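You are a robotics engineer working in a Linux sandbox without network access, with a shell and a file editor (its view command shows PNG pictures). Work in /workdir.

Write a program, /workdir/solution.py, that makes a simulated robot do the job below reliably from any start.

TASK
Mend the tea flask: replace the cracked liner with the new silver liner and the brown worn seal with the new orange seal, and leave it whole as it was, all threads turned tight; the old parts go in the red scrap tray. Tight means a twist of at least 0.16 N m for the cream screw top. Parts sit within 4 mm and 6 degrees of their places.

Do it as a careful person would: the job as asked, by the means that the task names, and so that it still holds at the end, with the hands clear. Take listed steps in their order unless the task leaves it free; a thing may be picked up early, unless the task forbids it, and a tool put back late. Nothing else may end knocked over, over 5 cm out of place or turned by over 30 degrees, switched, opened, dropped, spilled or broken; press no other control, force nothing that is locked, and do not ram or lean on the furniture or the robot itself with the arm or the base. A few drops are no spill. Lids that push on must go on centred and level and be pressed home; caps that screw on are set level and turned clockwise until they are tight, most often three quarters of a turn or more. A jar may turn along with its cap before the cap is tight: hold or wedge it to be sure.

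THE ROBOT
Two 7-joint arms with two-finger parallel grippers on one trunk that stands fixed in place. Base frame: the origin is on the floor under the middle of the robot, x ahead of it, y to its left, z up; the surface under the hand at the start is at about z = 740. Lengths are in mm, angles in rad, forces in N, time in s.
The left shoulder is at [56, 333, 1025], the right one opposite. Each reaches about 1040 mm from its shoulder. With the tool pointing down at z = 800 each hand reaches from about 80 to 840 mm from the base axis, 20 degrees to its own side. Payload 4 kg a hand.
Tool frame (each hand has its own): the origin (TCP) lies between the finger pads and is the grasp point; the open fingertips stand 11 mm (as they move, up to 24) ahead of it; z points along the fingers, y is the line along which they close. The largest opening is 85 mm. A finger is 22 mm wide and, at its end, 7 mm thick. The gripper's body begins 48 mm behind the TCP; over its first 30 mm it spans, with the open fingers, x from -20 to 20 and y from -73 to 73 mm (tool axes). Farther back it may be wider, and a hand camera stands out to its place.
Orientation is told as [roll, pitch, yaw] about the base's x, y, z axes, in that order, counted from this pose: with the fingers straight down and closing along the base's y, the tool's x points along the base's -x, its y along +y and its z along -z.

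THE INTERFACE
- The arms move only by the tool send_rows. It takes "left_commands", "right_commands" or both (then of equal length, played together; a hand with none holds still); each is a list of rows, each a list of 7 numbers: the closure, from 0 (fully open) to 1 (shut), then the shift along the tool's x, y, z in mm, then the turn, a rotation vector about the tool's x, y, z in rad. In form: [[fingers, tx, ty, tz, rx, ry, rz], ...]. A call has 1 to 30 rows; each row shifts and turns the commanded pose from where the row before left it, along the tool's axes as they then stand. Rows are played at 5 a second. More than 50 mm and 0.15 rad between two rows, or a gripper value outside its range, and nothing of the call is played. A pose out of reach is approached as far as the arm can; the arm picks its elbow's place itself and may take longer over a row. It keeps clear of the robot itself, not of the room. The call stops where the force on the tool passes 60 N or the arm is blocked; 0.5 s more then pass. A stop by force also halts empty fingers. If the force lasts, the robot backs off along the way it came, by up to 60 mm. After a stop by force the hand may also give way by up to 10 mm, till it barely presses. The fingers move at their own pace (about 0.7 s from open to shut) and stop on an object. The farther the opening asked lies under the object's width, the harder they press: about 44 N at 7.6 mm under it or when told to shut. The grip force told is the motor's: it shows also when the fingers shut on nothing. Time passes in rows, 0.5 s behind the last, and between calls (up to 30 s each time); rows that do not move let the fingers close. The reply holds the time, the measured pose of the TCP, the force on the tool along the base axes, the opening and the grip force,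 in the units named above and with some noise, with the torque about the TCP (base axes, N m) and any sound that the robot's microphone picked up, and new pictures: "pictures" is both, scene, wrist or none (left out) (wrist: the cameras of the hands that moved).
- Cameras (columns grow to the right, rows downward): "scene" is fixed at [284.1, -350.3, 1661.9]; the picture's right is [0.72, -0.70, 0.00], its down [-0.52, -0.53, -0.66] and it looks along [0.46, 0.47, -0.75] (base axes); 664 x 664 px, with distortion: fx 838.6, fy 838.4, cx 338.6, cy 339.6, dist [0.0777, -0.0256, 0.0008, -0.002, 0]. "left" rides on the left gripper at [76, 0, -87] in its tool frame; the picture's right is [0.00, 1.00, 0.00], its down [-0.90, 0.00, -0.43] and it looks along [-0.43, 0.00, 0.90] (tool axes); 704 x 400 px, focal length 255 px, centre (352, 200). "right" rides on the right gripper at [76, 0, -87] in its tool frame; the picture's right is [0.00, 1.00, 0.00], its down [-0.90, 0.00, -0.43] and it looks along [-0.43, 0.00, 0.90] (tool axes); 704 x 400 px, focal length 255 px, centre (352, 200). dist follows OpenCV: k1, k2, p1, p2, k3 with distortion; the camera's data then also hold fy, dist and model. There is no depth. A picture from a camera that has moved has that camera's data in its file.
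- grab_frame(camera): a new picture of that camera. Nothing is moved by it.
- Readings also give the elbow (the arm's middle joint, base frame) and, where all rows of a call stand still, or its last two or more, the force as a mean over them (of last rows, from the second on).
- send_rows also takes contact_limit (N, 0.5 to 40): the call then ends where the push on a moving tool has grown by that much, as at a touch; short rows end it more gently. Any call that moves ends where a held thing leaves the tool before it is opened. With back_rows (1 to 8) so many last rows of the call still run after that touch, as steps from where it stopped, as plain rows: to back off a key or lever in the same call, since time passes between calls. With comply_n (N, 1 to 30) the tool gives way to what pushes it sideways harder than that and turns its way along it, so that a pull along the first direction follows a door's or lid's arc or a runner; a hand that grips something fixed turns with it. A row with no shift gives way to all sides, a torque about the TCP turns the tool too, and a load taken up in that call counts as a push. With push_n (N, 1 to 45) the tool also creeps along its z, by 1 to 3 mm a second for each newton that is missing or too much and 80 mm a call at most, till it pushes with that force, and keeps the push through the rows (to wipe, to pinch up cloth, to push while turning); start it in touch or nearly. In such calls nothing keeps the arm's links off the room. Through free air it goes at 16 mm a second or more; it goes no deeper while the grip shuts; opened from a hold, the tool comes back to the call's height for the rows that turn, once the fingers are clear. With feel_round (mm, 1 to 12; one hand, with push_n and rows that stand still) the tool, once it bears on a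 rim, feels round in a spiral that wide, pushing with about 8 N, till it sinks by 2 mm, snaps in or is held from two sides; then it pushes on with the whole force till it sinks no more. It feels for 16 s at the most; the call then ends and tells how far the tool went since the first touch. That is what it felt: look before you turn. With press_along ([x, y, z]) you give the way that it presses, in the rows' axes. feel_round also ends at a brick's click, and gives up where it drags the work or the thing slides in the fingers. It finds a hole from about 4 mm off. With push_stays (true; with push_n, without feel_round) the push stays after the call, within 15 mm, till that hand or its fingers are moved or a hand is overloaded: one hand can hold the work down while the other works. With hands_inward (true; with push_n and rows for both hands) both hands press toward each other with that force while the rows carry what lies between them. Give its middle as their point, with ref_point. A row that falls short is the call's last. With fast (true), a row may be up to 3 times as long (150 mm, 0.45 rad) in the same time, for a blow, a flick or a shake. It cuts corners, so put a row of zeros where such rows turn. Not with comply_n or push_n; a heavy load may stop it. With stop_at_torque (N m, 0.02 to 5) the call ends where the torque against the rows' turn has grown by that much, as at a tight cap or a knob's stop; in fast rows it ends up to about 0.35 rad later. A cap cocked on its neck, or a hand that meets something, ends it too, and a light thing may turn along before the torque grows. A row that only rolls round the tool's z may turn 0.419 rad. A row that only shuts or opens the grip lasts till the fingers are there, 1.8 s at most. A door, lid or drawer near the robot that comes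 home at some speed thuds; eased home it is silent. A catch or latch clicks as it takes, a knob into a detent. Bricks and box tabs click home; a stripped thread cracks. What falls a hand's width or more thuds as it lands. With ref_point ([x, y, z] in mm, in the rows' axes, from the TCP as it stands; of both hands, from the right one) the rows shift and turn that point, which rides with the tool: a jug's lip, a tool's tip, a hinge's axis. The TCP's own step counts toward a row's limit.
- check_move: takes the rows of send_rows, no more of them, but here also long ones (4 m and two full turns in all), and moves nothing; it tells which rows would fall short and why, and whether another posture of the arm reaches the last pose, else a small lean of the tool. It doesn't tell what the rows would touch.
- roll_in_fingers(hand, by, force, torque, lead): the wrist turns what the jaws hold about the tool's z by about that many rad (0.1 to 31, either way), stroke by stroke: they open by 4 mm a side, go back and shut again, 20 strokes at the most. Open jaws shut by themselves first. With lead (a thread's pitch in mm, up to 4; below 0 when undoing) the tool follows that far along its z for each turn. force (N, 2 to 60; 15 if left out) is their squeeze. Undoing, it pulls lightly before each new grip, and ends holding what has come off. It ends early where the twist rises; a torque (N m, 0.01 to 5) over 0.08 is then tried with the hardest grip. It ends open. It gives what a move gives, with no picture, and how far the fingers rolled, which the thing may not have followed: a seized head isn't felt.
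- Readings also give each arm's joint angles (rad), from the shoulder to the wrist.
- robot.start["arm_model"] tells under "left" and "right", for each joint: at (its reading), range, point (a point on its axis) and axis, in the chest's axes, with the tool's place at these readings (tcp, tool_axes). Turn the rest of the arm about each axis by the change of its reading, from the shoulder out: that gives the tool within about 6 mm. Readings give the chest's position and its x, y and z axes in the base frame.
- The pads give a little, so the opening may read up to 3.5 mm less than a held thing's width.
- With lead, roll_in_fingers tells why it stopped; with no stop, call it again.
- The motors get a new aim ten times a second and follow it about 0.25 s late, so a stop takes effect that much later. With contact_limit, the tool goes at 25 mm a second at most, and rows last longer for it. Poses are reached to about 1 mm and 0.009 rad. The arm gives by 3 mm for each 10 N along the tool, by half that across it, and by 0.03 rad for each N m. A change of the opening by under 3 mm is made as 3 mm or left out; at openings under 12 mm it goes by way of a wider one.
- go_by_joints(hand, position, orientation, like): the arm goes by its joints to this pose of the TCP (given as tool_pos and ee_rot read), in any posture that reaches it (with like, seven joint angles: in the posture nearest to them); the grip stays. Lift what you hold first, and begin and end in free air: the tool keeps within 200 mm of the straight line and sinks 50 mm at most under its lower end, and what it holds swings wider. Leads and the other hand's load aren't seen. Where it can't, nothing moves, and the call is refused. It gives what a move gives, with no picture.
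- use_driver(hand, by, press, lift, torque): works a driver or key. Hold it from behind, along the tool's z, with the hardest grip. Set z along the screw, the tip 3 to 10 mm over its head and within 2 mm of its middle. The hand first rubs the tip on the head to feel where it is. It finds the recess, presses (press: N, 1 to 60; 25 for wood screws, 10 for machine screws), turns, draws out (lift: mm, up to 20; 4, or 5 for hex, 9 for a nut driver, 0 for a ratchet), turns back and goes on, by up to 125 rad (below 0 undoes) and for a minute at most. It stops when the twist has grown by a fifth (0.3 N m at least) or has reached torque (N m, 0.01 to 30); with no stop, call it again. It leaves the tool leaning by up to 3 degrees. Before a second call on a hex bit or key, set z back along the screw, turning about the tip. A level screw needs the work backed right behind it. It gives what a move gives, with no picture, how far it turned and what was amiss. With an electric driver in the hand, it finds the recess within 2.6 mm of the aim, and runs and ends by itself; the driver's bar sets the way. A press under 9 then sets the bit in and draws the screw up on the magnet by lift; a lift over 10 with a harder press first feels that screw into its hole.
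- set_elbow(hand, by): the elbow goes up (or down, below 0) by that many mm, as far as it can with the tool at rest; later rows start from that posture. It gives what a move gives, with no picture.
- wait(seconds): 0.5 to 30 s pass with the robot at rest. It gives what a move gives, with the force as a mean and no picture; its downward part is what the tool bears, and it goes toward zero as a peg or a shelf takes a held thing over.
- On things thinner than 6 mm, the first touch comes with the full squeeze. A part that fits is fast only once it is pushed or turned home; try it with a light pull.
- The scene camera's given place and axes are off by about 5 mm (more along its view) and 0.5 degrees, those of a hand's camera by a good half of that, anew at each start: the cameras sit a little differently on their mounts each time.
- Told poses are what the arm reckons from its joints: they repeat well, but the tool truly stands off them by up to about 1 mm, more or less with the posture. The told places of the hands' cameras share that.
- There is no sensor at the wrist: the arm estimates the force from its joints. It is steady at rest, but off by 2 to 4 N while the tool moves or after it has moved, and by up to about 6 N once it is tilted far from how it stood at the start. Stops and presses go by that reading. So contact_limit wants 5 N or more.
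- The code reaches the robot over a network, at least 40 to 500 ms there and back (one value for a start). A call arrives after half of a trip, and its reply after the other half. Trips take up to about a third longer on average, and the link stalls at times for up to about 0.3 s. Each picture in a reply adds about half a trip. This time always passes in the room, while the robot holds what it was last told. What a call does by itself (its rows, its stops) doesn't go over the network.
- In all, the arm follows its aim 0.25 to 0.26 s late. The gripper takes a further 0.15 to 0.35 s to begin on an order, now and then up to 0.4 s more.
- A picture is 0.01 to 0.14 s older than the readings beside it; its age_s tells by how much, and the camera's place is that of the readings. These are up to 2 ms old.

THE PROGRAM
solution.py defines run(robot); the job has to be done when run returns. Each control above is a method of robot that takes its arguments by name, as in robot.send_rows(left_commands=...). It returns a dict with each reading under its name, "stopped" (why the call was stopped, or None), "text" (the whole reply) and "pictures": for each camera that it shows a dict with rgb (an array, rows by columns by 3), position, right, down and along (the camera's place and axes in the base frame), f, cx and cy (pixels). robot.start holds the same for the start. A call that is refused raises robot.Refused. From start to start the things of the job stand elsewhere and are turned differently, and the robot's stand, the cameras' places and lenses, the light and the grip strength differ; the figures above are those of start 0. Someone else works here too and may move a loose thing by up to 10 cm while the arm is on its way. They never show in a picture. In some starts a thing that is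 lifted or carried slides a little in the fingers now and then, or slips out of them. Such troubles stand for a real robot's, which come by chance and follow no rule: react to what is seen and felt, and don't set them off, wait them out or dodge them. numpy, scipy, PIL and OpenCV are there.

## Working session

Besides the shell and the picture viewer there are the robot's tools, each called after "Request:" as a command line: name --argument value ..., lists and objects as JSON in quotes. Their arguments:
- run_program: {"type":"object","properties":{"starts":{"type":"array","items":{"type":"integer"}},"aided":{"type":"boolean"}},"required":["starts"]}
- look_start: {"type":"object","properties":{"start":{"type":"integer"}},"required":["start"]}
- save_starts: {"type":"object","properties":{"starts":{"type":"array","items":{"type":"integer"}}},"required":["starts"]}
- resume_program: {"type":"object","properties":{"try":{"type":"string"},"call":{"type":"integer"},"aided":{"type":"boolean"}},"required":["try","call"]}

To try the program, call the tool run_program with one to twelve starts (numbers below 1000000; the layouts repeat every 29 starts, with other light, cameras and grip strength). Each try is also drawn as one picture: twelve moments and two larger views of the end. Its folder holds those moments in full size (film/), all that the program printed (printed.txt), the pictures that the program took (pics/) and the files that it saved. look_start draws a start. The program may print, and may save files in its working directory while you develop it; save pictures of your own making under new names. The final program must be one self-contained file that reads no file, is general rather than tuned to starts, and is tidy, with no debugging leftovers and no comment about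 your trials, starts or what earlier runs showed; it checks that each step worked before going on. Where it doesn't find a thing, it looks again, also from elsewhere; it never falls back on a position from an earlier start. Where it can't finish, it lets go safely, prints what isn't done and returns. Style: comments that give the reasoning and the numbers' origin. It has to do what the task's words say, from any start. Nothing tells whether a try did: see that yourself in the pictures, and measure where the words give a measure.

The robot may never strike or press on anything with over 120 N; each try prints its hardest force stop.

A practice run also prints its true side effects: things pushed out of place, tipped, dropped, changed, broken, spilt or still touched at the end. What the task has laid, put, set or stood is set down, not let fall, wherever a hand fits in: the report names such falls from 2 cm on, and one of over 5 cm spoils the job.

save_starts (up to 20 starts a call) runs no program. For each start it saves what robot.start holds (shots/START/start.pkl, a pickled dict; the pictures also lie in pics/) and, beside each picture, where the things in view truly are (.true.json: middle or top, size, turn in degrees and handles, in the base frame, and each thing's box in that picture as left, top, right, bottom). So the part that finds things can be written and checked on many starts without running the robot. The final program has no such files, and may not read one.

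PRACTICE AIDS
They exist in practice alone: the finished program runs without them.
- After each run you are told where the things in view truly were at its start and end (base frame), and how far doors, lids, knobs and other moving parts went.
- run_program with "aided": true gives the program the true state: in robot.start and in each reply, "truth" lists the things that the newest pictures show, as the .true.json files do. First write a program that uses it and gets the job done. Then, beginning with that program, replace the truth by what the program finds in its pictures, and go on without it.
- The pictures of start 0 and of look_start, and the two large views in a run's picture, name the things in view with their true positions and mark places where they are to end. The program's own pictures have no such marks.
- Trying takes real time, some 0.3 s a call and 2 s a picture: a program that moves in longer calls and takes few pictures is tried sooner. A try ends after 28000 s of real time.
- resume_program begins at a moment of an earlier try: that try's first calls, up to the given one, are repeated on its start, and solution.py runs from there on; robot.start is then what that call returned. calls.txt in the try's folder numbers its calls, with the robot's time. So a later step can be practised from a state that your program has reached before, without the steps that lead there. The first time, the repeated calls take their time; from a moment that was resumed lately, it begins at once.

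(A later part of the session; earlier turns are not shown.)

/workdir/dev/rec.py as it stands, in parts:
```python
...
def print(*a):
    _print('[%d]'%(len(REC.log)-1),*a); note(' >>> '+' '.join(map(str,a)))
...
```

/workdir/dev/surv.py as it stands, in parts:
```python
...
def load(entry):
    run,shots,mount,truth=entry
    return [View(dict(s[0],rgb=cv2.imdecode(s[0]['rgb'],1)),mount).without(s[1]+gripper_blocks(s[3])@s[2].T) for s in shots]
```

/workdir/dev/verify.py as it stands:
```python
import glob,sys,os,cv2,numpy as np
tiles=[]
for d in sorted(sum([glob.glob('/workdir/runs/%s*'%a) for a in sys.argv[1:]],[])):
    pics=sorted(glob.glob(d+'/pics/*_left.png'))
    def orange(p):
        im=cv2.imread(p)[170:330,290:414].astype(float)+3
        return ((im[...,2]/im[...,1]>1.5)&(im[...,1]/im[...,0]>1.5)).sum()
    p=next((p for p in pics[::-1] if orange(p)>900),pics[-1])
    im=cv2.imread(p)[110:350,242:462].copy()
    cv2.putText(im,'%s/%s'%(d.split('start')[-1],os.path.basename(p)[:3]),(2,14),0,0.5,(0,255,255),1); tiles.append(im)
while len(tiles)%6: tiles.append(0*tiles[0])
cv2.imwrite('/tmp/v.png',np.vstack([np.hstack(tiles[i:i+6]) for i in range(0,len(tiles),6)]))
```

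Request:
run_program --starts '[122,124,126,127,128,129,130,131,132,133,134,135]'

```text
start 122: the program ran to its end; ended at 616 s after 255 calls; force stops 0; side effects: none; picture: runs/048_start122/film.png
truly, at the start (base frame, mm): teal tea flask middle [680.0, 158.0, 811.0], turned -49.0 degrees; new silver liner middle [712.0, 350.0, 829.0], turned 55.0 degrees; new orange seal middle [712.0, 503.0, 756.0], turned -88.0 degrees; teal flask cup middle [664.0, 177.0, 947.0], turned -49.0 degrees; cream screw top middle [664.0, 177.0, 903.0], turned -49.0 degrees; scrap top [655.0, -185.0, 753.0], turned -90.0 degrees; red scrap tray middle [655.0, -185.0, 764.0], turned -90.0 degrees
truly, at the end (base frame, mm): teal tea flask middle [680.0, 158.0, 811.0], turned -49.0 degrees; teal flask cup middle [665.0, 175.0, 947.0], turned -49.0 degrees; cream screw top middle [664.0, 176.0, 903.0], turned 131.0 degrees; cracked liner middle [602.0, -164.0, 833.0], turned -98.0 degrees; brown worn seal middle [690.0, -186.0, 760.0], turned -130.0 degrees; scrap top [657.0, -187.0, 753.0], turned -90.0 degrees; grey painted board middle [655.0, 120.0, 744.0], turned -90.0 degrees; flask leaflet middle [891.0, 400.0, 873.0], turned -90.0 degrees; red scrap tray middle [657.0, -187.0, 764.0], turned -90.0 degrees
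[254] The flask is mended.

start 124: the program ran to its end; ended at 572 s after 239 calls; force stops 0; side effects: none; picture: runs/048_start124/film.png
truly, at the start (base frame, mm): teal tea flask middle [600.0, 168.0, 811.0], turned -113.0 degrees; new silver liner middle [592.0, 629.0, 829.0], turned -81.0 degrees; new orange seal middle [644.0, 500.0, 756.0], turned 96.0 degrees; teal flask cup middle [609.0, 190.0, 947.0], turned -113.0 degrees; cream screw top middle [609.0, 190.0, 903.0], turned -113.0 degrees; scrap top [613.0, -69.0, 753.0], turned -94.0 degrees
truly, at the end (base frame, mm): teal tea flask middle [600.0, 168.0, 811.0], turned -114.0 degrees; teal flask cup middle [610.0, 190.0, 947.0], turned -114.0 degrees; cream screw top middle [609.0, 190.0, 903.0], turned 66.0 degrees; cracked liner middle [558.0, -48.0, 833.0], turned -90.0 degrees; brown worn seal middle [646.0, -70.0, 760.0], turned -151.0 degrees; scrap top [614.0, -70.0, 753.0], turned -94.0 degrees; grey painted board middle [636.0, 235.0, 744.0], turned -94.0 degrees; red scrap tray middle [614.0, -70.0, 764.0], turned -94.0 degrees
[238] The flask is mended.

start 126: the program ran to its end; ended at 583 s after 257 calls; force stops 0; side effects: none; picture: runs/048_start126/film.png
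truly, at the start (base frame, mm): teal tea flask middle [586.0, 155.0, 811.0], turned -117.0 degrees; new silver liner middle [593.0, 357.0, 829.0], turned -57.0 degrees; new orange seal middle [588.0, 472.0, 756.0], turned 20.0 degrees; teal flask cup middle [597.0, 176.0, 947.0], turned -117.0 degrees; cream screw top middle [597.0, 176.0, 903.0], turned -117.0 degrees; scrap top [656.0, -117.0, 753.0], turned -91.0 degrees
truly, at the end (base frame, mm): teal tea flask middle [585.0, 153.0, 811.0], turned -118.0 degrees; teal flask cup middle [596.0, 175.0, 947.0], turned -124.0 degrees; cream screw top middle [596.0, 175.0, 903.0], turned 61.0 degrees; cracked liner middle [604.0, -98.0, 833.0], turned -95.0 degrees; brown worn seal middle [693.0, -121.0, 760.0], turned -113.0 degrees; scrap top [656.0, -118.0, 753.0], turned -91.0 degrees; grey painted board middle [661.0, 188.0, 744.0], turned -91.0 degrees; red scrap tray middle [656.0, -118.0, 764.0], turned -91.0 degrees
[256] The flask is mended.

start 127: the program ran to its end; ended at 635 s after 259 calls; force stops 0; side effects: none; picture: runs/048_start127/film.png
truly, at the start (base frame, mm): teal tea flask middle [662.0, 163.0, 811.0], turned -71.0 degrees; new silver liner middle [625.0, 360.0, 829.0], turned -14.0 degrees; new orange seal middle [533.0, 344.0, 756.0], turned -107.0 degrees; teal flask cup middle [655.0, 186.0, 947.0], turned -71.0 degrees; cream screw top middle [655.0, 186.0, 903.0], turned -71.0 degrees; scrap top [717.0, -226.0, 753.0], turned -85.0 degrees
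truly, at the end (base frame, mm): teal tea flask middle [663.0, 163.0, 811.0], turned -70.0 degrees; teal flask cup middle [654.0, 186.0, 947.0], turned -71.0 degrees; cream screw top middle [654.0, 186.0, 903.0], turned 109.0 degrees; cracked liner middle [661.0, -216.0, 833.0], turned -86.0 degrees; brown worn seal middle [751.0, -228.0, 760.0], turned -51.0 degrees; scrap top [718.0, -227.0, 753.0], turned -85.0 degrees; grey painted board middle [692.0, 78.0, 744.0], turned -85.0 degrees; flask leaflet middle [904.0, 377.0, 873.0], turned -85.0 degrees
[258] The flask is mended.

start 128: the program ran to its end; ended at 646 s after 278 calls; force stops 0; side effects: none; picture: runs/048_start128/film.png
truly, at the start (base frame, mm): teal tea flask middle [599.0, 173.0, 811.0], turned -98.0 degrees; new silver liner middle [717.0, 460.0, 829.0], turned -176.0 degrees; new orange seal middle [613.0, 357.0, 756.0], turned 46.0 degrees; teal flask cup middle [602.0, 197.0, 947.0], turned -98.0 degrees; cream screw top middle [602.0, 197.0, 903.0], turned -98.0 degrees; scrap top [660.0, -186.0, 753.0], turned -90.0 degrees; red scrap tray middle [660.0, -186.0, 764.0], turned -90.0 degrees
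truly, at the end (base frame, mm): teal tea flask middle [599.0, 173.0, 811.0], turned -99.0 degrees; teal flask cup middle [603.0, 198.0, 947.0], turned -92.0 degrees; cream screw top middle [603.0, 197.0, 903.0], turned 81.0 degrees; cracked liner middle [606.0, -169.0, 833.0], turned -96.0 degrees; brown worn seal middle [696.0, -186.0, 760.0], turned -147.0 degrees; scrap top [661.0, -187.0, 753.0], turned -90.0 degrees; grey painted board middle [659.0, 119.0, 744.0], turned -90.0 degrees; flask leaflet middle [893.0, 400.0, 873.0], turned -90.0 degrees; red scrap tray middle [661.0, -187.0, 764.0], turned -90.0 degrees
[230] Trouble: stopped in row 9 (left hand): the held thing left the tool; the commanded pose is now the measured one
[277] The flask is mended.

start 129: the program ran to its end; ended at 706 s after 258 calls; force stops 0; side effects: none; picture: runs/048_start129/film.png
truly, at the start (base frame, mm): teal tea flask middle [723.0, 389.0, 811.0], turned -54.0 degrees; new silver liner middle [772.0, 611.0, 829.0], turned -140.0 degrees; new orange seal middle [589.0, 490.0, 756.0], turned -36.0 degrees; teal flask cup middle [709.0, 409.0, 947.0], turned -54.0 degrees; cream screw top middle [709.0, 409.0, 903.0], turned -54.0 degrees; scrap top [640.0, -52.0, 753.0], turned -97.0 degrees; red scrap tray middle [640.0, -52.0, 764.0], turned -97.0 degrees
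truly, at the end (base frame, mm): teal tea flask middle [723.0, 389.0, 811.0], turned -54.0 degrees; teal flask cup middle [708.0, 410.0, 947.0], turned -53.0 degrees; cream screw top middle [709.0, 409.0, 903.0], turned 126.0 degrees; cracked liner middle [584.0, -27.0, 833.0], turned -89.0 degrees; brown worn seal middle [662.0, -54.0, 760.0], turned -156.0 degrees; scrap top [641.0, -52.0, 753.0], turned -97.0 degrees; flask leaflet middle [942.0, 502.0, 873.0], turned -97.0 degrees; grey painted board middle [675.0, 251.0, 744.0], turned -97.0 degrees
[257] The flask is mended.

start 130: the program ran to its end; ended at 617 s after 272 calls; force stops 0; side effects: none; picture: runs/048_start130/film.png
truly, at the start (base frame, mm): teal tea flask middle [670.0, 77.0, 811.0], turned -103.0 degrees; new silver liner middle [765.0, 330.0, 829.0], turned 2.0 degrees; new orange seal middle [659.0, 432.0, 756.0], turned -47.0 degrees; teal flask cup middle [675.0, 101.0, 947.0], turned -103.0 degrees; cream screw top middle [675.0, 101.0, 903.0], turned -103.0 degrees; scrap top [752.0, -145.0, 753.0], turned -89.0 degrees
truly, at the end (base frame, mm): teal tea flask middle [671.0, 78.0, 811.0], turned -104.0 degrees; teal flask cup middle [678.0, 102.0, 947.0], turned -102.0 degrees; cream screw top middle [677.0, 102.0, 903.0], turned 78.0 degrees; cracked liner middle [701.0, -128.0, 833.0], turned -113.0 degrees; brown worn seal middle [791.0, -144.0, 760.0], turned -126.0 degrees; scrap top [753.0, -146.0, 753.0], turned -89.0 degrees; grey painted board middle [744.0, 160.0, 744.0], turned -88.0 degrees; red scrap tray middle [753.0, -146.0, 764.0], turned -89.0 degrees
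[126] Trouble: stopped in row 5 (left hand): the held thing left the tool; the commanded pose is now the measured one
[271] The flask is mended.

start 131: the program ran to its end; ended at 587 s after 237 calls; force stops 0; side effects: none; picture: runs/048_start131/film.png
truly, at the start (base frame, mm): teal tea flask middle [653.0, 339.0, 811.0], turned -66.0 degrees; new silver liner middle [729.0, 569.0, 829.0], turned 176.0 degrees; new orange seal middle [629.0, 548.0, 756.0], turned 34.0 degrees; teal flask cup middle [643.0, 361.0, 947.0], turned -66.0 degrees; cream screw top middle [643.0, 361.0, 903.0], turned -66.0 degrees; scrap top [609.0, -98.0, 753.0], turned -95.0 degrees
truly, at the end (base frame, mm): teal tea flask middle [652.0, 340.0, 811.0], turned -67.0 degrees; teal flask cup middle [643.0, 362.0, 947.0], turned -66.0 degrees; cream screw top middle [642.0, 362.0, 903.0], turned 113.0 degrees; cracked liner middle [558.0, -77.0, 833.0], turned -91.0 degrees; brown worn seal middle [637.0, -103.0, 760.0], turned -171.0 degrees; scrap top [610.0, -98.0, 753.0], turned -95.0 degrees; grey painted board middle [638.0, 206.0, 744.0], turned -95.0 degrees; flask leaflet middle [899.0, 463.0, 873.0], turned -95.0 degrees; red scrap tray middle [610.0, -98.0, 764.0], turned -95.0 degrees
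[236] The flask is mended.

start 132: the program ran to its end; ended at 560 s after 257 calls; force stops 0; side effects: none; picture: runs/048_start132/film.png
truly, at the start (base frame, mm): teal tea flask middle [708.0, 126.0, 811.0], turned -96.0 degrees; new silver liner middle [640.0, 293.0, 829.0], turned 72.0 degrees; new orange seal middle [738.0, 273.0, 756.0], turned -63.0 degrees; teal flask cup middle [710.0, 150.0, 947.0], turned -96.0 degrees; cream screw top middle [710.0, 150.0, 903.0], turned -96.0 degrees; scrap top [705.0, -104.0, 753.0], turned -90.0 degrees
truly, at the end (base frame, mm): teal tea flask middle [708.0, 127.0, 811.0], turned -97.0 degrees; teal flask cup middle [712.0, 150.0, 947.0], turned -94.0 degrees; cream screw top middle [711.0, 151.0, 903.0], turned 82.0 degrees; cracked liner middle [658.0, -88.0, 833.0], turned -94.0 degrees; brown worn seal middle [747.0, -111.0, 760.0], turned -87.0 degrees; scrap top [706.0, -104.0, 753.0], turned -90.0 degrees; grey painted board middle [705.0, 201.0, 744.0], turned -90.0 degrees; red scrap tray middle [706.0, -104.0, 764.0], turned -90.0 degrees
[256] The flask is mended.

start 133: the program ran to its end; ended at 533 s after 238 calls; force stops 0; side effects: none; picture: runs/048_start133/film.png
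truly, at the start (base frame, mm): teal tea flask middle [683.0, 232.0, 811.0], turned -91.0 degrees; new silver liner middle [605.0, 419.0, 829.0], turned -79.0 degrees; new orange seal middle [729.0, 422.0, 756.0], turned 25.0 degrees; teal flask cup middle [683.0, 256.0, 947.0], turned -91.0 degrees; cream screw top middle [683.0, 256.0, 903.0], turned -91.0 degrees; scrap top [646.0, -91.0, 753.0], turned -91.0 degrees; grey painted board middle [649.0, 213.0, 744.0], turned -91.0 degrees
truly, at the end (base frame, mm): teal tea flask middle [682.0, 232.0, 811.0], turned -94.0 degrees; teal flask cup middle [685.0, 256.0, 947.0], turned -92.0 degrees; cream screw top middle [684.0, 256.0, 903.0], turned 84.0 degrees; cracked liner middle [594.0, -110.0, 833.0], turned -93.0 degrees; brown worn seal middle [653.0, -79.0, 760.0], turned -172.0 degrees; scrap top [647.0, -92.0, 753.0], turned -91.0 degrees; grey painted board middle [649.0, 213.0, 744.0], turned -91.0 degrees; flask leaflet middle [888.0, 491.0, 873.0], turned -91.0 degrees
[237] The flask is mended.

start 134: the program ran to its end; ended at 575 s after 258 calls; force stops 0; side effects: none; picture: runs/048_start134/film.png
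truly, at the start (base frame, mm): teal tea flask middle [613.0, 306.0, 811.0], turned -48.0 degrees; new silver liner middle [716.0, 576.0, 829.0], turned -6.0 degrees; new orange seal middle [604.0, 608.0, 756.0], turned -164.0 degrees; teal flask cup middle [597.0, 324.0, 947.0], turned -48.0 degrees; cream screw top middle [597.0, 324.0, 903.0], turned -48.0 degrees; scrap top [677.0, -89.0, 753.0], turned -89.0 degrees
truly, at the end (base frame, mm): teal tea flask middle [613.0, 305.0, 811.0], turned -49.0 degrees; teal flask cup middle [598.0, 323.0, 947.0], turned -49.0 degrees; cream screw top middle [597.0, 323.0, 903.0], turned 131.0 degrees; cracked liner middle [624.0, -73.0, 833.0], turned -91.0 degrees; brown worn seal middle [715.0, -89.0, 760.0], turned -86.0 degrees; scrap top [678.0, -90.0, 753.0], turned -89.0 degrees; grey painted board middle [674.0, 216.0, 744.0], turned -89.0 degrees; flask leaflet middle [907.0, 498.0, 873.0], turned -89.0 degrees
[257] The flask is mended.

start 135: the program ran to its end; ended at 589 s after 256 calls; force stops 0; side effects: none; picture: runs/048_start135/film.png
truly, at the start (base frame, mm): teal tea flask middle [688.0, 123.0, 811.0], turned -109.0 degrees; new silver liner middle [688.0, 292.0, 829.0], turned 40.0 degrees; new orange seal middle [546.0, 501.0, 756.0], turned -167.0 degrees; teal flask cup middle [695.0, 146.0, 947.0], turned -109.0 degrees; cream screw top middle [695.0, 146.0, 903.0], turned -109.0 degrees; scrap top [693.0, -80.0, 753.0], turned -87.0 degrees; red scrap tray middle [693.0, -80.0, 764.0], turned -87.0 degrees
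truly, at the end (base frame, mm): teal tea flask middle [687.0, 123.0, 811.0], turned -113.0 degrees; teal flask cup middle [697.0, 145.0, 947.0], turned -109.0 degrees; cream screw top middle [696.0, 146.0, 903.0], turned 66.0 degrees; cracked liner middle [640.0, -63.0, 833.0], turned -94.0 degrees; brown worn seal middle [733.0, -80.0, 760.0], turned -145.0 degrees; scrap top [694.0, -81.0, 753.0], turned -87.0 degrees; grey painted board middle [678.0, 224.0, 744.0], turned -87.0 degrees; red scrap tray middle [694.0, -81.0, 764.0], turned -87.0 degrees
[255] The flask is mended.
```

```bash
cd /workdir; cat dev/topyaw.py; python3 dev/topyaw.py 043 2>&1 | tail -20; python3 dev/verify.py 048
```

```text
import pickle,glob,sys
first=True
for f in sorted(sum([glob.glob('/workdir/runs/%s*/log.pkl'%a) for a in sys.argv[1:]],[])):
    log=pickle.load(open(f,'rb'))
    rolls=[i for i,(n,kw,r) in enumerate(log) if n=='roll_in_fingers' and isinstance(r,dict) and kw['by']>0]
    if not rolls: continue
    i=rolls[0]
    def tr(rng):
        for j in rng:
            r=log[j][2]
            if isinstance(r,dict) and r.get('truth'):
                d={t['name']:t for t in r['truth']}
                if 'cream screw top' in d and 'teal tea flask' in d:
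                    return d['cream screw top'],d['teal tea flask']
    s=tr(range(0,i)); a=tr(range(i-1,0,-1)); b=tr(range(i,len(log)))
    if first: print(a); first=False
    k=[x for x in a[0] if 'turn' in x or 'yaw' in x][0]
    nxt=log[i+2]
    print(f.split('/')[-2],'z',a[0]['centre'][2],b[0]['centre'][2],'rel start %.0f before %.0f after %.0f'%((s[0][k]-s[1][k])%360,(a[0][k]-a[1][k])%360,(b[0][k]-b[1][k])%360),'rolled',log[i][2]['fingers rolled'], 'last: %.2f'%(nxt[2]['left_joint angles'][6]-log[i+1][2]['left_joint angles'][6]), nxt[2]['left_ft_torque'][2])
({'name': 'cream screw top', 'centre': [425.0, 52.0, 903.0], 'size': [101.0, 101.0, 85.0], 'yaw': 89.0, 'tilt': 0, 'foot_top_z': [860.0, 945.0]}, {'name': 'teal tea flask', 'centre': [425.0, 28.0, 802.0], 'size': [142.0, 94.0, 125.0], 'yaw': -90.0, 'tilt': 0, 'foot_top_z': [740.0, 865.0]})
043_start38 z 903.0 895.0 rel start 0 before 179 after 179 rolled 12.427 last: 0.03 0.01
043_start65 z 903.0 895.0 rel start 0 before 0 after 1 rolled 12.252 last: 0.03 0.11
043_start67 z 903.0 895.0 rel start 0 before 191 after 190 rolled 12.409 last: 0.03 0.12
043_start90 z 902.0 895.0 rel start 0 before 178 after 180 rolled 12.427 last: 0.08 0.03
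043_start94 z 902.0 895.0 rel start 0 before 113 after 114 rolled 12.409 last: 0.03 -0.08
043_start96 z 902.0 895.0 rel start 0 before 70 after 70 rolled 12.601 last: 0.03 -0.07
```

```bash
cd /workdir; for s in 128 130; do echo "--- $s"; grep -n -B8 -A22 "left the tool" runs/048_start$s/notes.txt | cut -c1-170 | head -60; done
```

```text
--- 128
107-[215 529s]   stopped in row 3 (left hand): the torque grew by the amount asked; the commanded pose is now the measured one
108-[218 532s]   flask 0.50 at [448.1  73.1 739.8] [0. 0. 1.]
109-[218 532s]   screw top 0.50 at [448.3  73.4 851.4] [0. 0. 1.]
110-[218 532s]   off [ 0.3  0.4 -0.4] lean 0.1
111-[218 532s]== let the flask go
112-[221 541s]== stand the flask back
113-[224 548s]   flask 0.67 at [449.4  73.9 739.7] [-0. -0.  1.]
114-[229 557s]   in hand 0.60 [-0.1 -0.  -0.4] [-0.  -0.3]
115:[230 561s]   !! stopped in row 9 (left hand): the held thing left the tool; the commanded pose is now the measured one
116:[230 561s] >>> Trouble: stopped in row 9 (left hand): the held thing left the tool; the commanded pose is now the measured one
117-[233 565s]   in hand 0.71 [-0.8  0.2 19. ] [ 0.1 -0.2]
118-[236 570s]   landed True [ 0.1  0.8 10.8]
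119-[245 587s]   flask 0.66 at [582.8 396.6 749.8] [-0. -0.  1.]
120-[247 594s]   flask 0.70 at [582.3 396.4 748.7] [-0. -0.  1.]
121-[252 603s]   in hand 0.68 [0. 0. 0.] [0.  0.3]
122-[254 607s]   in hand 0.64 [-0.9 -0.   0.2] [0.1 0.3]
123-[257 612s]   landed True [-0.1  0.9  0.1]
124-[260 615s]   flask 0.70 at [603.5 197.9 748.6] [-0. -0.  1.]
125-[260 615s]== put the cup on
126-[260 615s]   off [-143.6   96.2 -183.9] lean 0.1
127-[262 619s]   cup 0.85 at [459.7 294.7 739.8] [-0. -0.  1.]
128-[267 627s]   in hand 0.84 [-0.6 -0.2  0.2] [ 0.1 -0.1]
129-[269 631s]   in hand 0.81 [-0.2  0.2  0. ] [-0.1  0. ]
130-[269 631s]   flask 0.67 at [603.8 198.  748.7] [-0.  0.  1.]
131-[271 634s]   in hand 0.76 [-0.2  0.  -0.4] [-0.  0.]
132-[274 641s]   landed True [ 0.4  0.1 -0. ]
133-[277 644s]   flask 0.75 at [603.5 197.9 748.6] [-0.  0.  1.]
134-[277 644s]   cup 0.87 at [603.4 198.7 923. ] [-0.  0.  1.]
135-[277 644s]   off [-0.2  0.9 -0.5] lean 0.2
136-[277 644s] >>> The flask is mended.
--- 130
44-[109 278s]   in hand 0.78 [-0.4  0.2 -0.3] [-0.2  0.1]
45-[111 283s]   in hand 0.78 [-0.5  0.3 -0.6] [-0.1  0.1]
46-[114 288s]   landed True [0.4 0.2 0.6]
47-[117 291s]   collar 0.80 at [668.2 256.9 749.1] [-0. -0.  1.]
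48-[117 291s]== scrap the cracked liner
49-[120 296s]   flask 0.85 at [515.   79.9 740.9] [-0.  0.  1.]
50-[120 296s]   cracked liner 0.90 at [514.   80.2 747. ] [ 0. -0.  1.]
51-[125 304s]   in hand 0.77 [-2.8  0.8  0.7] [ 1.5 -0. ]
52:[126 307s]   !! stopped in row 5 (left hand): the held thing left the tool; the commanded pose is now the measured one
53:[126 307s] >>> Trouble: stopped in row 5 (left hand): the held thing left the tool; the commanded pose is now the measured one
54-[129 311s]   cracked liner 0.83 at [514.9  80.5 747. ] [ 0. -0.  1.]
55-[132 314s]   flask 0.86 at [514.8  79.6 740.9] [-0.  0.  1.]
56-[132 314s]   cracked liner 0.92 at [514.2  80.9 747.1] [ 0. -0.  1.]
57-[137 322s]   in hand 0.78 [-0.5  0.3  0.3] [ 0.7 -0. ]
58-[139 328s]   in hand 0.74 [-1.1  0.3  0.7] [0.2 0.1]
59-[142 335s]   landed True [0.9 0.1 0.7]
60-[145 338s]   cracked liner 0.87 at [ 701.4 -128.9  753. ] [-0.  0.  1.]
61-[145 338s]== put the new liner in
62-[145 338s]   off [252.6 250.1   3.5] lean 0.4
63-[147 343s]   new liner 0.67 at [765.2 329.4 749. ] [-0. -0.  1.]
64-[152 351s]   in hand 0.64 [-0.2  0.3 -1.3] [-0.4  0. ]
65-[154 356s]   in hand 0.57 [-0.7  0.5 -0.8] [-2.2  0.2]
66-[154 356s]   flask 0.75 at [516.   79.4 740.4] [-0.  0.  1.]
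67-[156 359s]   in hand 0.60 [-0.2  0.5 -1.4] [0.3 0.1]
68-[159 370s]   landed True [ 0.7 -0.3  0.3]
69-[162 372s]   flask 0.72 at [514.5  80.2 740.7] [ 0. -0.  1.]
70-[162 372s]   new liner 0.57 at [516.   79.6 746.7] [-0.  0.  1.]
71-[162 372s]   off [ 1.5 -0.6 -0. ] lean 0.0
72-[162 372s]== put the collar back
73-[162 372s]   off [ 153.7  176.7 -116.6] lean 0.1
74-[165 378s]   collar 0.81 at [668.3 257.3 749.1] [-0. -0.  1.]
75-[170 385s]   in hand 0.77 [-0.1  0.5 -0.2] [ 0.1 -0. ]
```

View /tmp/v.png

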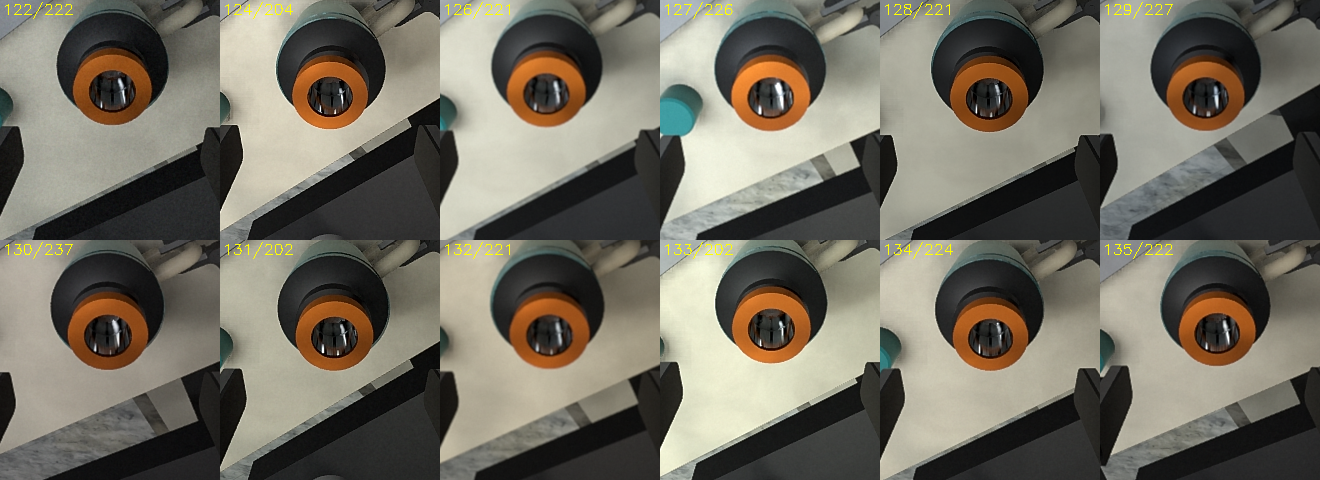

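Request:
run_program --starts '[136,137,138,139,140,141,142,143,144,145,146,147]'

```text
start 136: the program ran to its end; ended at 539 s after 241 calls; force stops 0; side effects: none; picture: runs/049_start136/film.png
truly, at the start (base frame, mm): teal tea flask middle [683.0, 247.0, 811.0], turned -53.0 degrees; new silver liner middle [639.0, 512.0, 829.0], turned -62.0 degrees; new orange seal middle [647.0, 383.0, 756.0], turned -100.0 degrees; teal flask cup middle [669.0, 266.0, 947.0], turned -53.0 degrees; cream screw top middle [669.0, 266.0, 903.0], turned -53.0 degrees; scrap top [655.0, -85.0, 753.0], turned -90.0 degrees; red scrap tray middle [655.0, -85.0, 764.0], turned -90.0 degrees
truly, at the end (base frame, mm): teal tea flask middle [684.0, 247.0, 811.0], turned -53.0 degrees; teal flask cup middle [670.0, 266.0, 947.0], turned -54.0 degrees; cream screw top middle [669.0, 267.0, 903.0], turned 130.0 degrees; cracked liner middle [600.0, -100.0, 833.0], turned -96.0 degrees; brown worn seal middle [656.0, -68.0, 760.0], turned -144.0 degrees; scrap top [656.0, -85.0, 753.0], turned -90.0 degrees; grey painted board middle [655.0, 220.0, 744.0], turned -90.0 degrees; flask leaflet middle [891.0, 500.0, 873.0], turned -90.0 degrees
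[240] The flask is mended.

start 137: the program ran to its end; ended at 560 s after 258 calls; force stops 0; side effects: none; picture: runs/049_start137/film.png
truly, at the start (base frame, mm): teal tea flask middle [575.0, 36.0, 811.0], turned -106.0 degrees; new silver liner middle [705.0, 423.0, 829.0], turned -55.0 degrees; new orange seal middle [664.0, 260.0, 756.0], turned -93.0 degrees; teal flask cup middle [581.0, 59.0, 947.0], turned -106.0 degrees; cream screw top middle [581.0, 59.0, 903.0], turned -106.0 degrees; scrap top [627.0, -220.0, 753.0], turned -91.0 degrees
truly, at the end (base frame, mm): teal tea flask middle [574.0, 35.0, 811.0], turned -107.0 degrees; teal flask cup middle [582.0, 58.0, 947.0], turned -106.0 degrees; cream screw top middle [582.0, 58.0, 903.0], turned 70.0 degrees; cracked liner middle [573.0, -200.0, 833.0], turned -96.0 degrees; brown worn seal middle [662.0, -222.0, 760.0], turned -121.0 degrees; scrap top [628.0, -220.0, 753.0], turned -91.0 degrees; grey painted board middle [635.0, 85.0, 744.0], turned -91.0 degrees; red scrap tray middle [628.0, -220.0, 764.0], turned -91.0 degrees
[257] The flask is mended.

start 138: the program ran to its end; ended at 603 s after 255 calls; force stops 0; side effects: none; picture: runs/049_start138/film.png
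truly, at the start (base frame, mm): teal tea flask middle [689.0, 274.0, 811.0], turned -68.0 degrees; new silver liner middle [783.0, 483.0, 829.0], turned 150.0 degrees; new orange seal middle [609.0, 462.0, 756.0], turned 117.0 degrees; teal flask cup middle [680.0, 297.0, 947.0], turned -68.0 degrees; cream screw top middle [680.0, 297.0, 903.0], turned -68.0 degrees; scrap top [746.0, -95.0, 753.0], turned -89.0 degrees; red scrap tray middle [746.0, -95.0, 764.0], turned -89.0 degrees
truly, at the end (base frame, mm): teal tea flask middle [689.0, 274.0, 811.0], turned -68.0 degrees; teal flask cup middle [679.0, 297.0, 947.0], turned -68.0 degrees; cream screw top middle [680.0, 296.0, 903.0], turned 112.0 degrees; cracked liner middle [691.0, -79.0, 833.0], turned -96.0 degrees; brown worn seal middle [778.0, -101.0, 760.0], turned -88.0 degrees; scrap top [746.0, -97.0, 753.0], turned -90.0 degrees; grey painted board middle [741.0, 210.0, 744.0], turned -89.0 degrees; flask leaflet middle [972.0, 494.0, 873.0], turned -89.0 degrees
[254] The flask is mended.

start 139: the program ran to its end; ended at 554 s after 253 calls; force stops 0; side effects: none; picture: runs/049_start139/film.png
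truly, at the start (base frame, mm): teal tea flask middle [558.0, 185.0, 811.0], turned -123.0 degrees; new silver liner middle [620.0, 379.0, 829.0], turned -141.0 degrees; new orange seal middle [438.0, 383.0, 756.0], turned 70.0 degrees; teal flask cup middle [571.0, 205.0, 947.0], turned -123.0 degrees; cream screw top middle [571.0, 205.0, 903.0], turned -123.0 degrees; scrap top [573.0, -255.0, 753.0], turned -90.0 degrees
truly, at the end (base frame, mm): teal tea flask middle [558.0, 185.0, 811.0], turned -123.0 degrees; teal flask cup middle [571.0, 205.0, 947.0], turned -122.0 degrees; cream screw top middle [571.0, 206.0, 903.0], turned 57.0 degrees; cracked liner middle [517.0, -245.0, 833.0], turned -130.0 degrees; brown worn seal middle [607.0, -259.0, 760.0], turned -92.0 degrees; grey painted board middle [573.0, 50.0, 744.0], turned -90.0 degrees; flask leaflet middle [809.0, 330.0, 873.0], turned -90.0 degrees; red scrap tray middle [573.0, -256.0, 764.0], turned -90.0 degrees
[252] The flask is mended.

start 140: the program ran to its end; ended at 549 s after 237 calls; force stops 0; side effects: none; picture: runs/049_start140/film.png
truly, at the start (base frame, mm): teal tea flask middle [651.0, 303.0, 811.0], turned -108.0 degrees; new silver liner middle [733.0, 557.0, 829.0], turned 82.0 degrees; new orange seal middle [558.0, 439.0, 756.0], turned -101.0 degrees; teal flask cup middle [659.0, 326.0, 947.0], turned -108.0 degrees; cream screw top middle [659.0, 326.0, 903.0], turned -108.0 degrees; scrap top [629.0, -87.0, 753.0], turned -96.0 degrees; red scrap tray middle [629.0, -87.0, 764.0], turned -96.0 degrees
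truly, at the end (base frame, mm): teal tea flask middle [650.0, 303.0, 811.0], turned -109.0 degrees; teal flask cup middle [659.0, 326.0, 947.0], turned -107.0 degrees; cream screw top middle [658.0, 326.0, 903.0], turned 70.0 degrees; cracked liner middle [577.0, -62.0, 833.0], turned -90.0 degrees; brown worn seal middle [658.0, -72.0, 760.0], turned -155.0 degrees; scrap top [630.0, -87.0, 753.0], turned -96.0 degrees; grey painted board middle [659.0, 217.0, 744.0], turned -96.0 degrees; flask leaflet middle [922.0, 472.0, 873.0], turned -96.0 degrees
[236] The flask is mended.

start 141: the program ran to its end; ended at 594 s after 254 calls; force stops 0; side effects: none; picture: runs/049_start141/film.png
truly, at the start (base frame, mm): teal tea flask middle [695.0, 324.0, 811.0], turned -60.0 degrees; new silver liner middle [743.0, 529.0, 829.0], turned 172.0 degrees; new orange seal middle [584.0, 523.0, 756.0], turned -92.0 degrees; teal flask cup middle [682.0, 344.0, 947.0], turned -60.0 degrees; cream screw top middle [682.0, 344.0, 903.0], turned -60.0 degrees; scrap top [678.0, -84.0, 753.0], turned -93.0 degrees
truly, at the end (base frame, mm): teal tea flask middle [694.0, 321.0, 811.0], turned -63.0 degrees; teal flask cup middle [683.0, 343.0, 947.0], turned -60.0 degrees; cream screw top middle [683.0, 343.0, 903.0], turned 117.0 degrees; cracked liner middle [627.0, -69.0, 833.0], turned -96.0 degrees; brown worn seal middle [717.0, -92.0, 760.0], turned -85.0 degrees; scrap top [679.0, -85.0, 753.0], turned -93.0 degrees; grey painted board middle [694.0, 220.0, 744.0], turned -93.0 degrees; flask leaflet middle [945.0, 487.0, 873.0], turned -93.0 degrees
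[253] The flask is mended.

start 142: the program ran to its end; ended at 629 s after 258 calls; force stops 0; side effects: none; picture: runs/049_start142/film.png
truly, at the start (base frame, mm): teal tea flask middle [616.0, 297.0, 811.0], turned -101.0 degrees; new silver liner middle [568.0, 477.0, 829.0], turned -147.0 degrees; new orange seal middle [727.0, 619.0, 756.0], turned 82.0 degrees; teal flask cup middle [621.0, 320.0, 947.0], turned -101.0 degrees; cream screw top middle [621.0, 320.0, 903.0], turned -101.0 degrees; scrap top [668.0, -86.0, 753.0], turned -88.0 degrees; red scrap tray middle [668.0, -86.0, 764.0], turned -88.0 degrees
truly, at the end (base frame, mm): teal tea flask middle [616.0, 297.0, 811.0], turned -103.0 degrees; teal flask cup middle [622.0, 320.0, 947.0], turned -103.0 degrees; cream screw top middle [621.0, 320.0, 903.0], turned 76.0 degrees; cracked liner middle [720.0, -99.0, 833.0], turned -86.0 degrees; brown worn seal middle [656.0, -67.0, 760.0], turned -136.0 degrees; scrap top [668.0, -87.0, 753.0], turned -88.0 degrees; grey painted board middle [659.0, 219.0, 744.0], turned -88.0 degrees; flask leaflet middle [888.0, 505.0, 873.0], turned -88.0 degrees
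[2]    REFUSED go_by_joints it found no way there; nothing moved
[2] Trouble: go_by_joints was refused: it found no way there; nothing moved
[257] The flask is mended.

start 143: the program ran to its end; ended at 608 s after 254 calls; force stops 0; side effects: none; picture: runs/049_start143/film.png
truly, at the start (base frame, mm): teal tea flask middle [663.0, 265.0, 811.0], turned -64.0 degrees; new silver liner middle [677.0, 586.0, 829.0], turned -152.0 degrees; new orange seal middle [562.0, 452.0, 756.0], turned 4.0 degrees; teal flask cup middle [652.0, 287.0, 947.0], turned -64.0 degrees; cream screw top middle [652.0, 287.0, 903.0], turned -64.0 degrees; scrap top [719.0, -51.0, 753.0], turned -88.0 degrees; red scrap tray middle [719.0, -51.0, 764.0], turned -88.0 degrees
truly, at the end (base frame, mm): teal tea flask middle [664.0, 265.0, 811.0], turned -62.0 degrees; teal flask cup middle [653.0, 286.0, 947.0], turned -63.0 degrees; cream screw top middle [653.0, 286.0, 903.0], turned 118.0 degrees; cracked liner middle [665.0, -35.0, 833.0], turned -90.0 degrees; brown worn seal middle [757.0, -49.0, 760.0], turned -101.0 degrees; scrap top [720.0, -52.0, 753.0], turned -88.0 degrees; grey painted board middle [706.0, 254.0, 744.0], turned -88.0 degrees; flask leaflet middle [931.0, 544.0, 873.0], turned -88.0 degrees
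[253] The flask is mended.

start 144: the program ran to its end; ended at 589 s after 256 calls; force stops 0; side effects: none; picture: runs/049_start144/film.png
truly, at the start (base frame, mm): teal tea flask middle [711.0, 106.0, 811.0], turned -66.0 degrees; new silver liner middle [751.0, 314.0, 829.0], turned -67.0 degrees; new orange seal middle [657.0, 468.0, 756.0], turned 82.0 degrees; teal flask cup middle [702.0, 128.0, 947.0], turned -66.0 degrees; cream screw top middle [702.0, 128.0, 903.0], turned -66.0 degrees; scrap top [693.0, -89.0, 753.0], turned -93.0 degrees
truly, at the end (base frame, mm): teal tea flask middle [712.0, 104.0, 811.0], turned -67.0 degrees; teal flask cup middle [702.0, 128.0, 947.0], turned -67.0 degrees; cream screw top middle [702.0, 127.0, 903.0], turned 107.0 degrees; cracked liner middle [638.0, -64.0, 833.0], turned -99.0 degrees; brown worn seal middle [726.0, -88.0, 760.0], turned -93.0 degrees; scrap top [694.0, -89.0, 753.0], turned -93.0 degrees; grey painted board middle [710.0, 216.0, 744.0], turned -93.0 degrees; red scrap tray middle [694.0, -89.0, 764.0], turned -93.0 degrees
[255] The flask is mended.

start 145: the program ran to its end; ended at 585 s after 254 calls; force stops 0; side effects: none; picture: runs/049_start145/film.png
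truly, at the start (base frame, mm): teal tea flask middle [668.0, 236.0, 811.0], turned -89.0 degrees; new silver liner middle [636.0, 442.0, 829.0], turned 170.0 degrees; new orange seal middle [703.0, 546.0, 756.0], turned -133.0 degrees; teal flask cup middle [668.0, 260.0, 947.0], turned -89.0 degrees; cream screw top middle [667.0, 260.0, 903.0], turned -89.0 degrees; scrap top [699.0, -73.0, 753.0], turned -92.0 degrees
truly, at the end (base frame, mm): teal tea flask middle [668.0, 236.0, 811.0], turned -86.0 degrees; teal flask cup middle [667.0, 260.0, 947.0], turned -106.0 degrees; cream screw top middle [666.0, 260.0, 903.0], turned 96.0 degrees; cracked liner middle [645.0, -53.0, 833.0], turned -92.0 degrees; brown worn seal middle [735.0, -73.0, 760.0], turned -85.0 degrees; scrap top [700.0, -73.0, 753.0], turned -92.0 degrees; grey painted board middle [712.0, 232.0, 744.0], turned -92.0 degrees; flask leaflet middle [960.0, 501.0, 873.0], turned -92.0 degrees
[253] The flask is mended.

start 146: the program ran to its end; ended at 665 s after 255 calls; force stops 0; side effects: none; picture: runs/049_start146/film.png
truly, at the start (base frame, mm): teal tea flask middle [670.0, 5.0, 811.0], turned -95.0 degrees; new silver liner middle [642.0, 198.0, 829.0], turned 149.0 degrees; new orange seal middle [613.0, 302.0, 756.0], turned 157.0 degrees; teal flask cup middle [672.0, 29.0, 947.0], turned -95.0 degrees; cream screw top middle [672.0, 29.0, 903.0], turned -95.0 degrees; scrap top [687.0, -203.0, 753.0], turned -90.0 degrees
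truly, at the end (base frame, mm): teal tea flask middle [671.0, 5.0, 811.0], turned -96.0 degrees; teal flask cup middle [674.0, 28.0, 947.0], turned -113.0 degrees; cream screw top middle [673.0, 29.0, 903.0], turned 83.0 degrees; cracked liner middle [635.0, -194.0, 833.0], turned -100.0 degrees; brown worn seal middle [727.0, -209.0, 760.0], turned -116.0 degrees; scrap top [688.0, -204.0, 753.0], turned -90.0 degrees; grey painted board middle [685.0, 102.0, 744.0], turned -90.0 degrees; red scrap tray middle [688.0, -204.0, 764.0], turned -90.0 degrees
[254] The flask is mended.

start 147: the program ran to its end; ended at 629 s after 238 calls; force stops 0; side effects: none; picture: runs/049_start147/film.png
truly, at the start (base frame, mm): teal tea flask middle [684.0, 348.0, 811.0], turned -100.0 degrees; new silver liner middle [554.0, 405.0, 829.0], turned 47.0 degrees; new orange seal middle [505.0, 618.0, 756.0], turned -29.0 degrees; teal flask cup middle [689.0, 371.0, 947.0], turned -100.0 degrees; cream screw top middle [689.0, 371.0, 903.0], turned -100.0 degrees; scrap top [634.0, -14.0, 753.0], turned -90.0 degrees
truly, at the end (base frame, mm): teal tea flask middle [683.0, 348.0, 811.0], turned -101.0 degrees; teal flask cup middle [689.0, 372.0, 947.0], turned -100.0 degrees; cream screw top middle [688.0, 371.0, 903.0], turned 77.0 degrees; cracked liner middle [581.0, 0.0, 833.0], turned -83.0 degrees; brown worn seal middle [674.0, -15.0, 760.0], turned -147.0 degrees; scrap top [634.0, -14.0, 753.0], turned -89.0 degrees; grey painted board middle [631.0, 291.0, 744.0], turned -89.0 degrees; flask leaflet middle [865.0, 573.0, 873.0], turned -89.0 degrees
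[237] The flask is mended.
```

```bash
cd /workdir; head -20 runs/049_start142/notes.txt | cut -c1-200; head -14 runs/049_start142/calls.txt | cut -c1-220; python3 - <<'E'
import pickle,numpy as np
np.set_printoptions(precision=2,suppress=True)
log=pickle.load(open('/workdir/runs/049_start142/log.pkl','rb'))
for n,kw,r in log[:10]:
    print(n,{k:(v if 'commands' not in k else len(v)) for k,v in kw.items()})
    if isinstance(r,dict): print('    R',r['right_tool_pos'],r['right_ee_rot'],r['right_joint angles'],'\n    L',r['left_tool_pos'],r['left_joint angles'])
E
python3 dev/verify.py 049; grep -h "MISSED\|CLINGS\|LACKED\|TRAY MOVED\|heard\|out of reach\|blocked" runs/04[89]*/notes.txt | sed 's/^\[[^]]*\]//' | cut -c1-110 | sort | uniq -c | sort -rn | head -30
```

```text
[0 0s]== find the things
[2 3s] >>>    REFUSED go_by_joints it found no way there; nothing moved
[2 3s] >>> Trouble: go_by_joints was refused: it found no way there; nothing moved
[12 33s]   board 0.68
[12 33s]   flask 0.79 at [620.5 320.3 750. ] [-0.  0.  1.]
[12 33s]   new seal 0.91 at [726.3 618.4 750.3] [0. 0. 1.]
[12 33s]   new liner 0.56 at [568.5 478.  749.5] [-0. -0.  1.]
[12 33s]== find room to work
[12 33s]   workplace [430.1  64.8 740. ] -1.57
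[12 33s]== stand the new liner up
[12 33s]== take the cup off
[14 46s]   flask 0.74 at [620.8 320.  749.2] [-0. -0.  1.]
[14 46s]   cup 0.83 at [620.3 319.6 924.4] [-0.  0.  1.]
[19 54s]   in hand 0.84 [-0.2  0.1 -0.2] [ 0.1 -0. ]
[21 60s]   in hand 0.84 [-0.   0.3 -0.7] [ 0.1 -0. ]
[24 66s]   landed True [  1.   -0.3 -16.4]
[27 70s]   cup 0.83 at [432.2 267.  740.2] [-0.  0.  1.]
[27 70s]== get hold of the flask
[29 74s]   flask 0.70 at [620.8 319.7 749.2] [-0.  0.  1.]
[34 84s]   in hand 0.67 [-0.5  0.3 -0.6] [0.1 0.3]
1 2.6 s send_rows
2 5.0 s send_rows
3 6.4 s send_rows
4 19.7 s go_by_joints
5 26.0 s go_by_joints
6 27.1 s send_rows
7 27.4 s grab_frame
8 29.8 s send_rows
9 30.1 s grab_frame
10 32.8 s send_rows
11 33.1 s grab_frame
12 45.8 s send_rows
13 46.1 s grab_frame
14 48.2 s send_rows
      1    LACKED cup [450.9 285.5 740. ] (np.float64(0.06547030061483383), array([460. , 262.9, 740. ]), array([-0., 
      1    LACKED cup [429.2 238.4 740.3] (np.float64(0.13096001992623013), array([463. , 229.1, 740. ]), array([-0., Traceback (most recent call last):
  File "<stdin>", line 3, in <module>
AttributeError: Can't get attribute 'Refused' on <module '__main__' from '<stdin>'>
```

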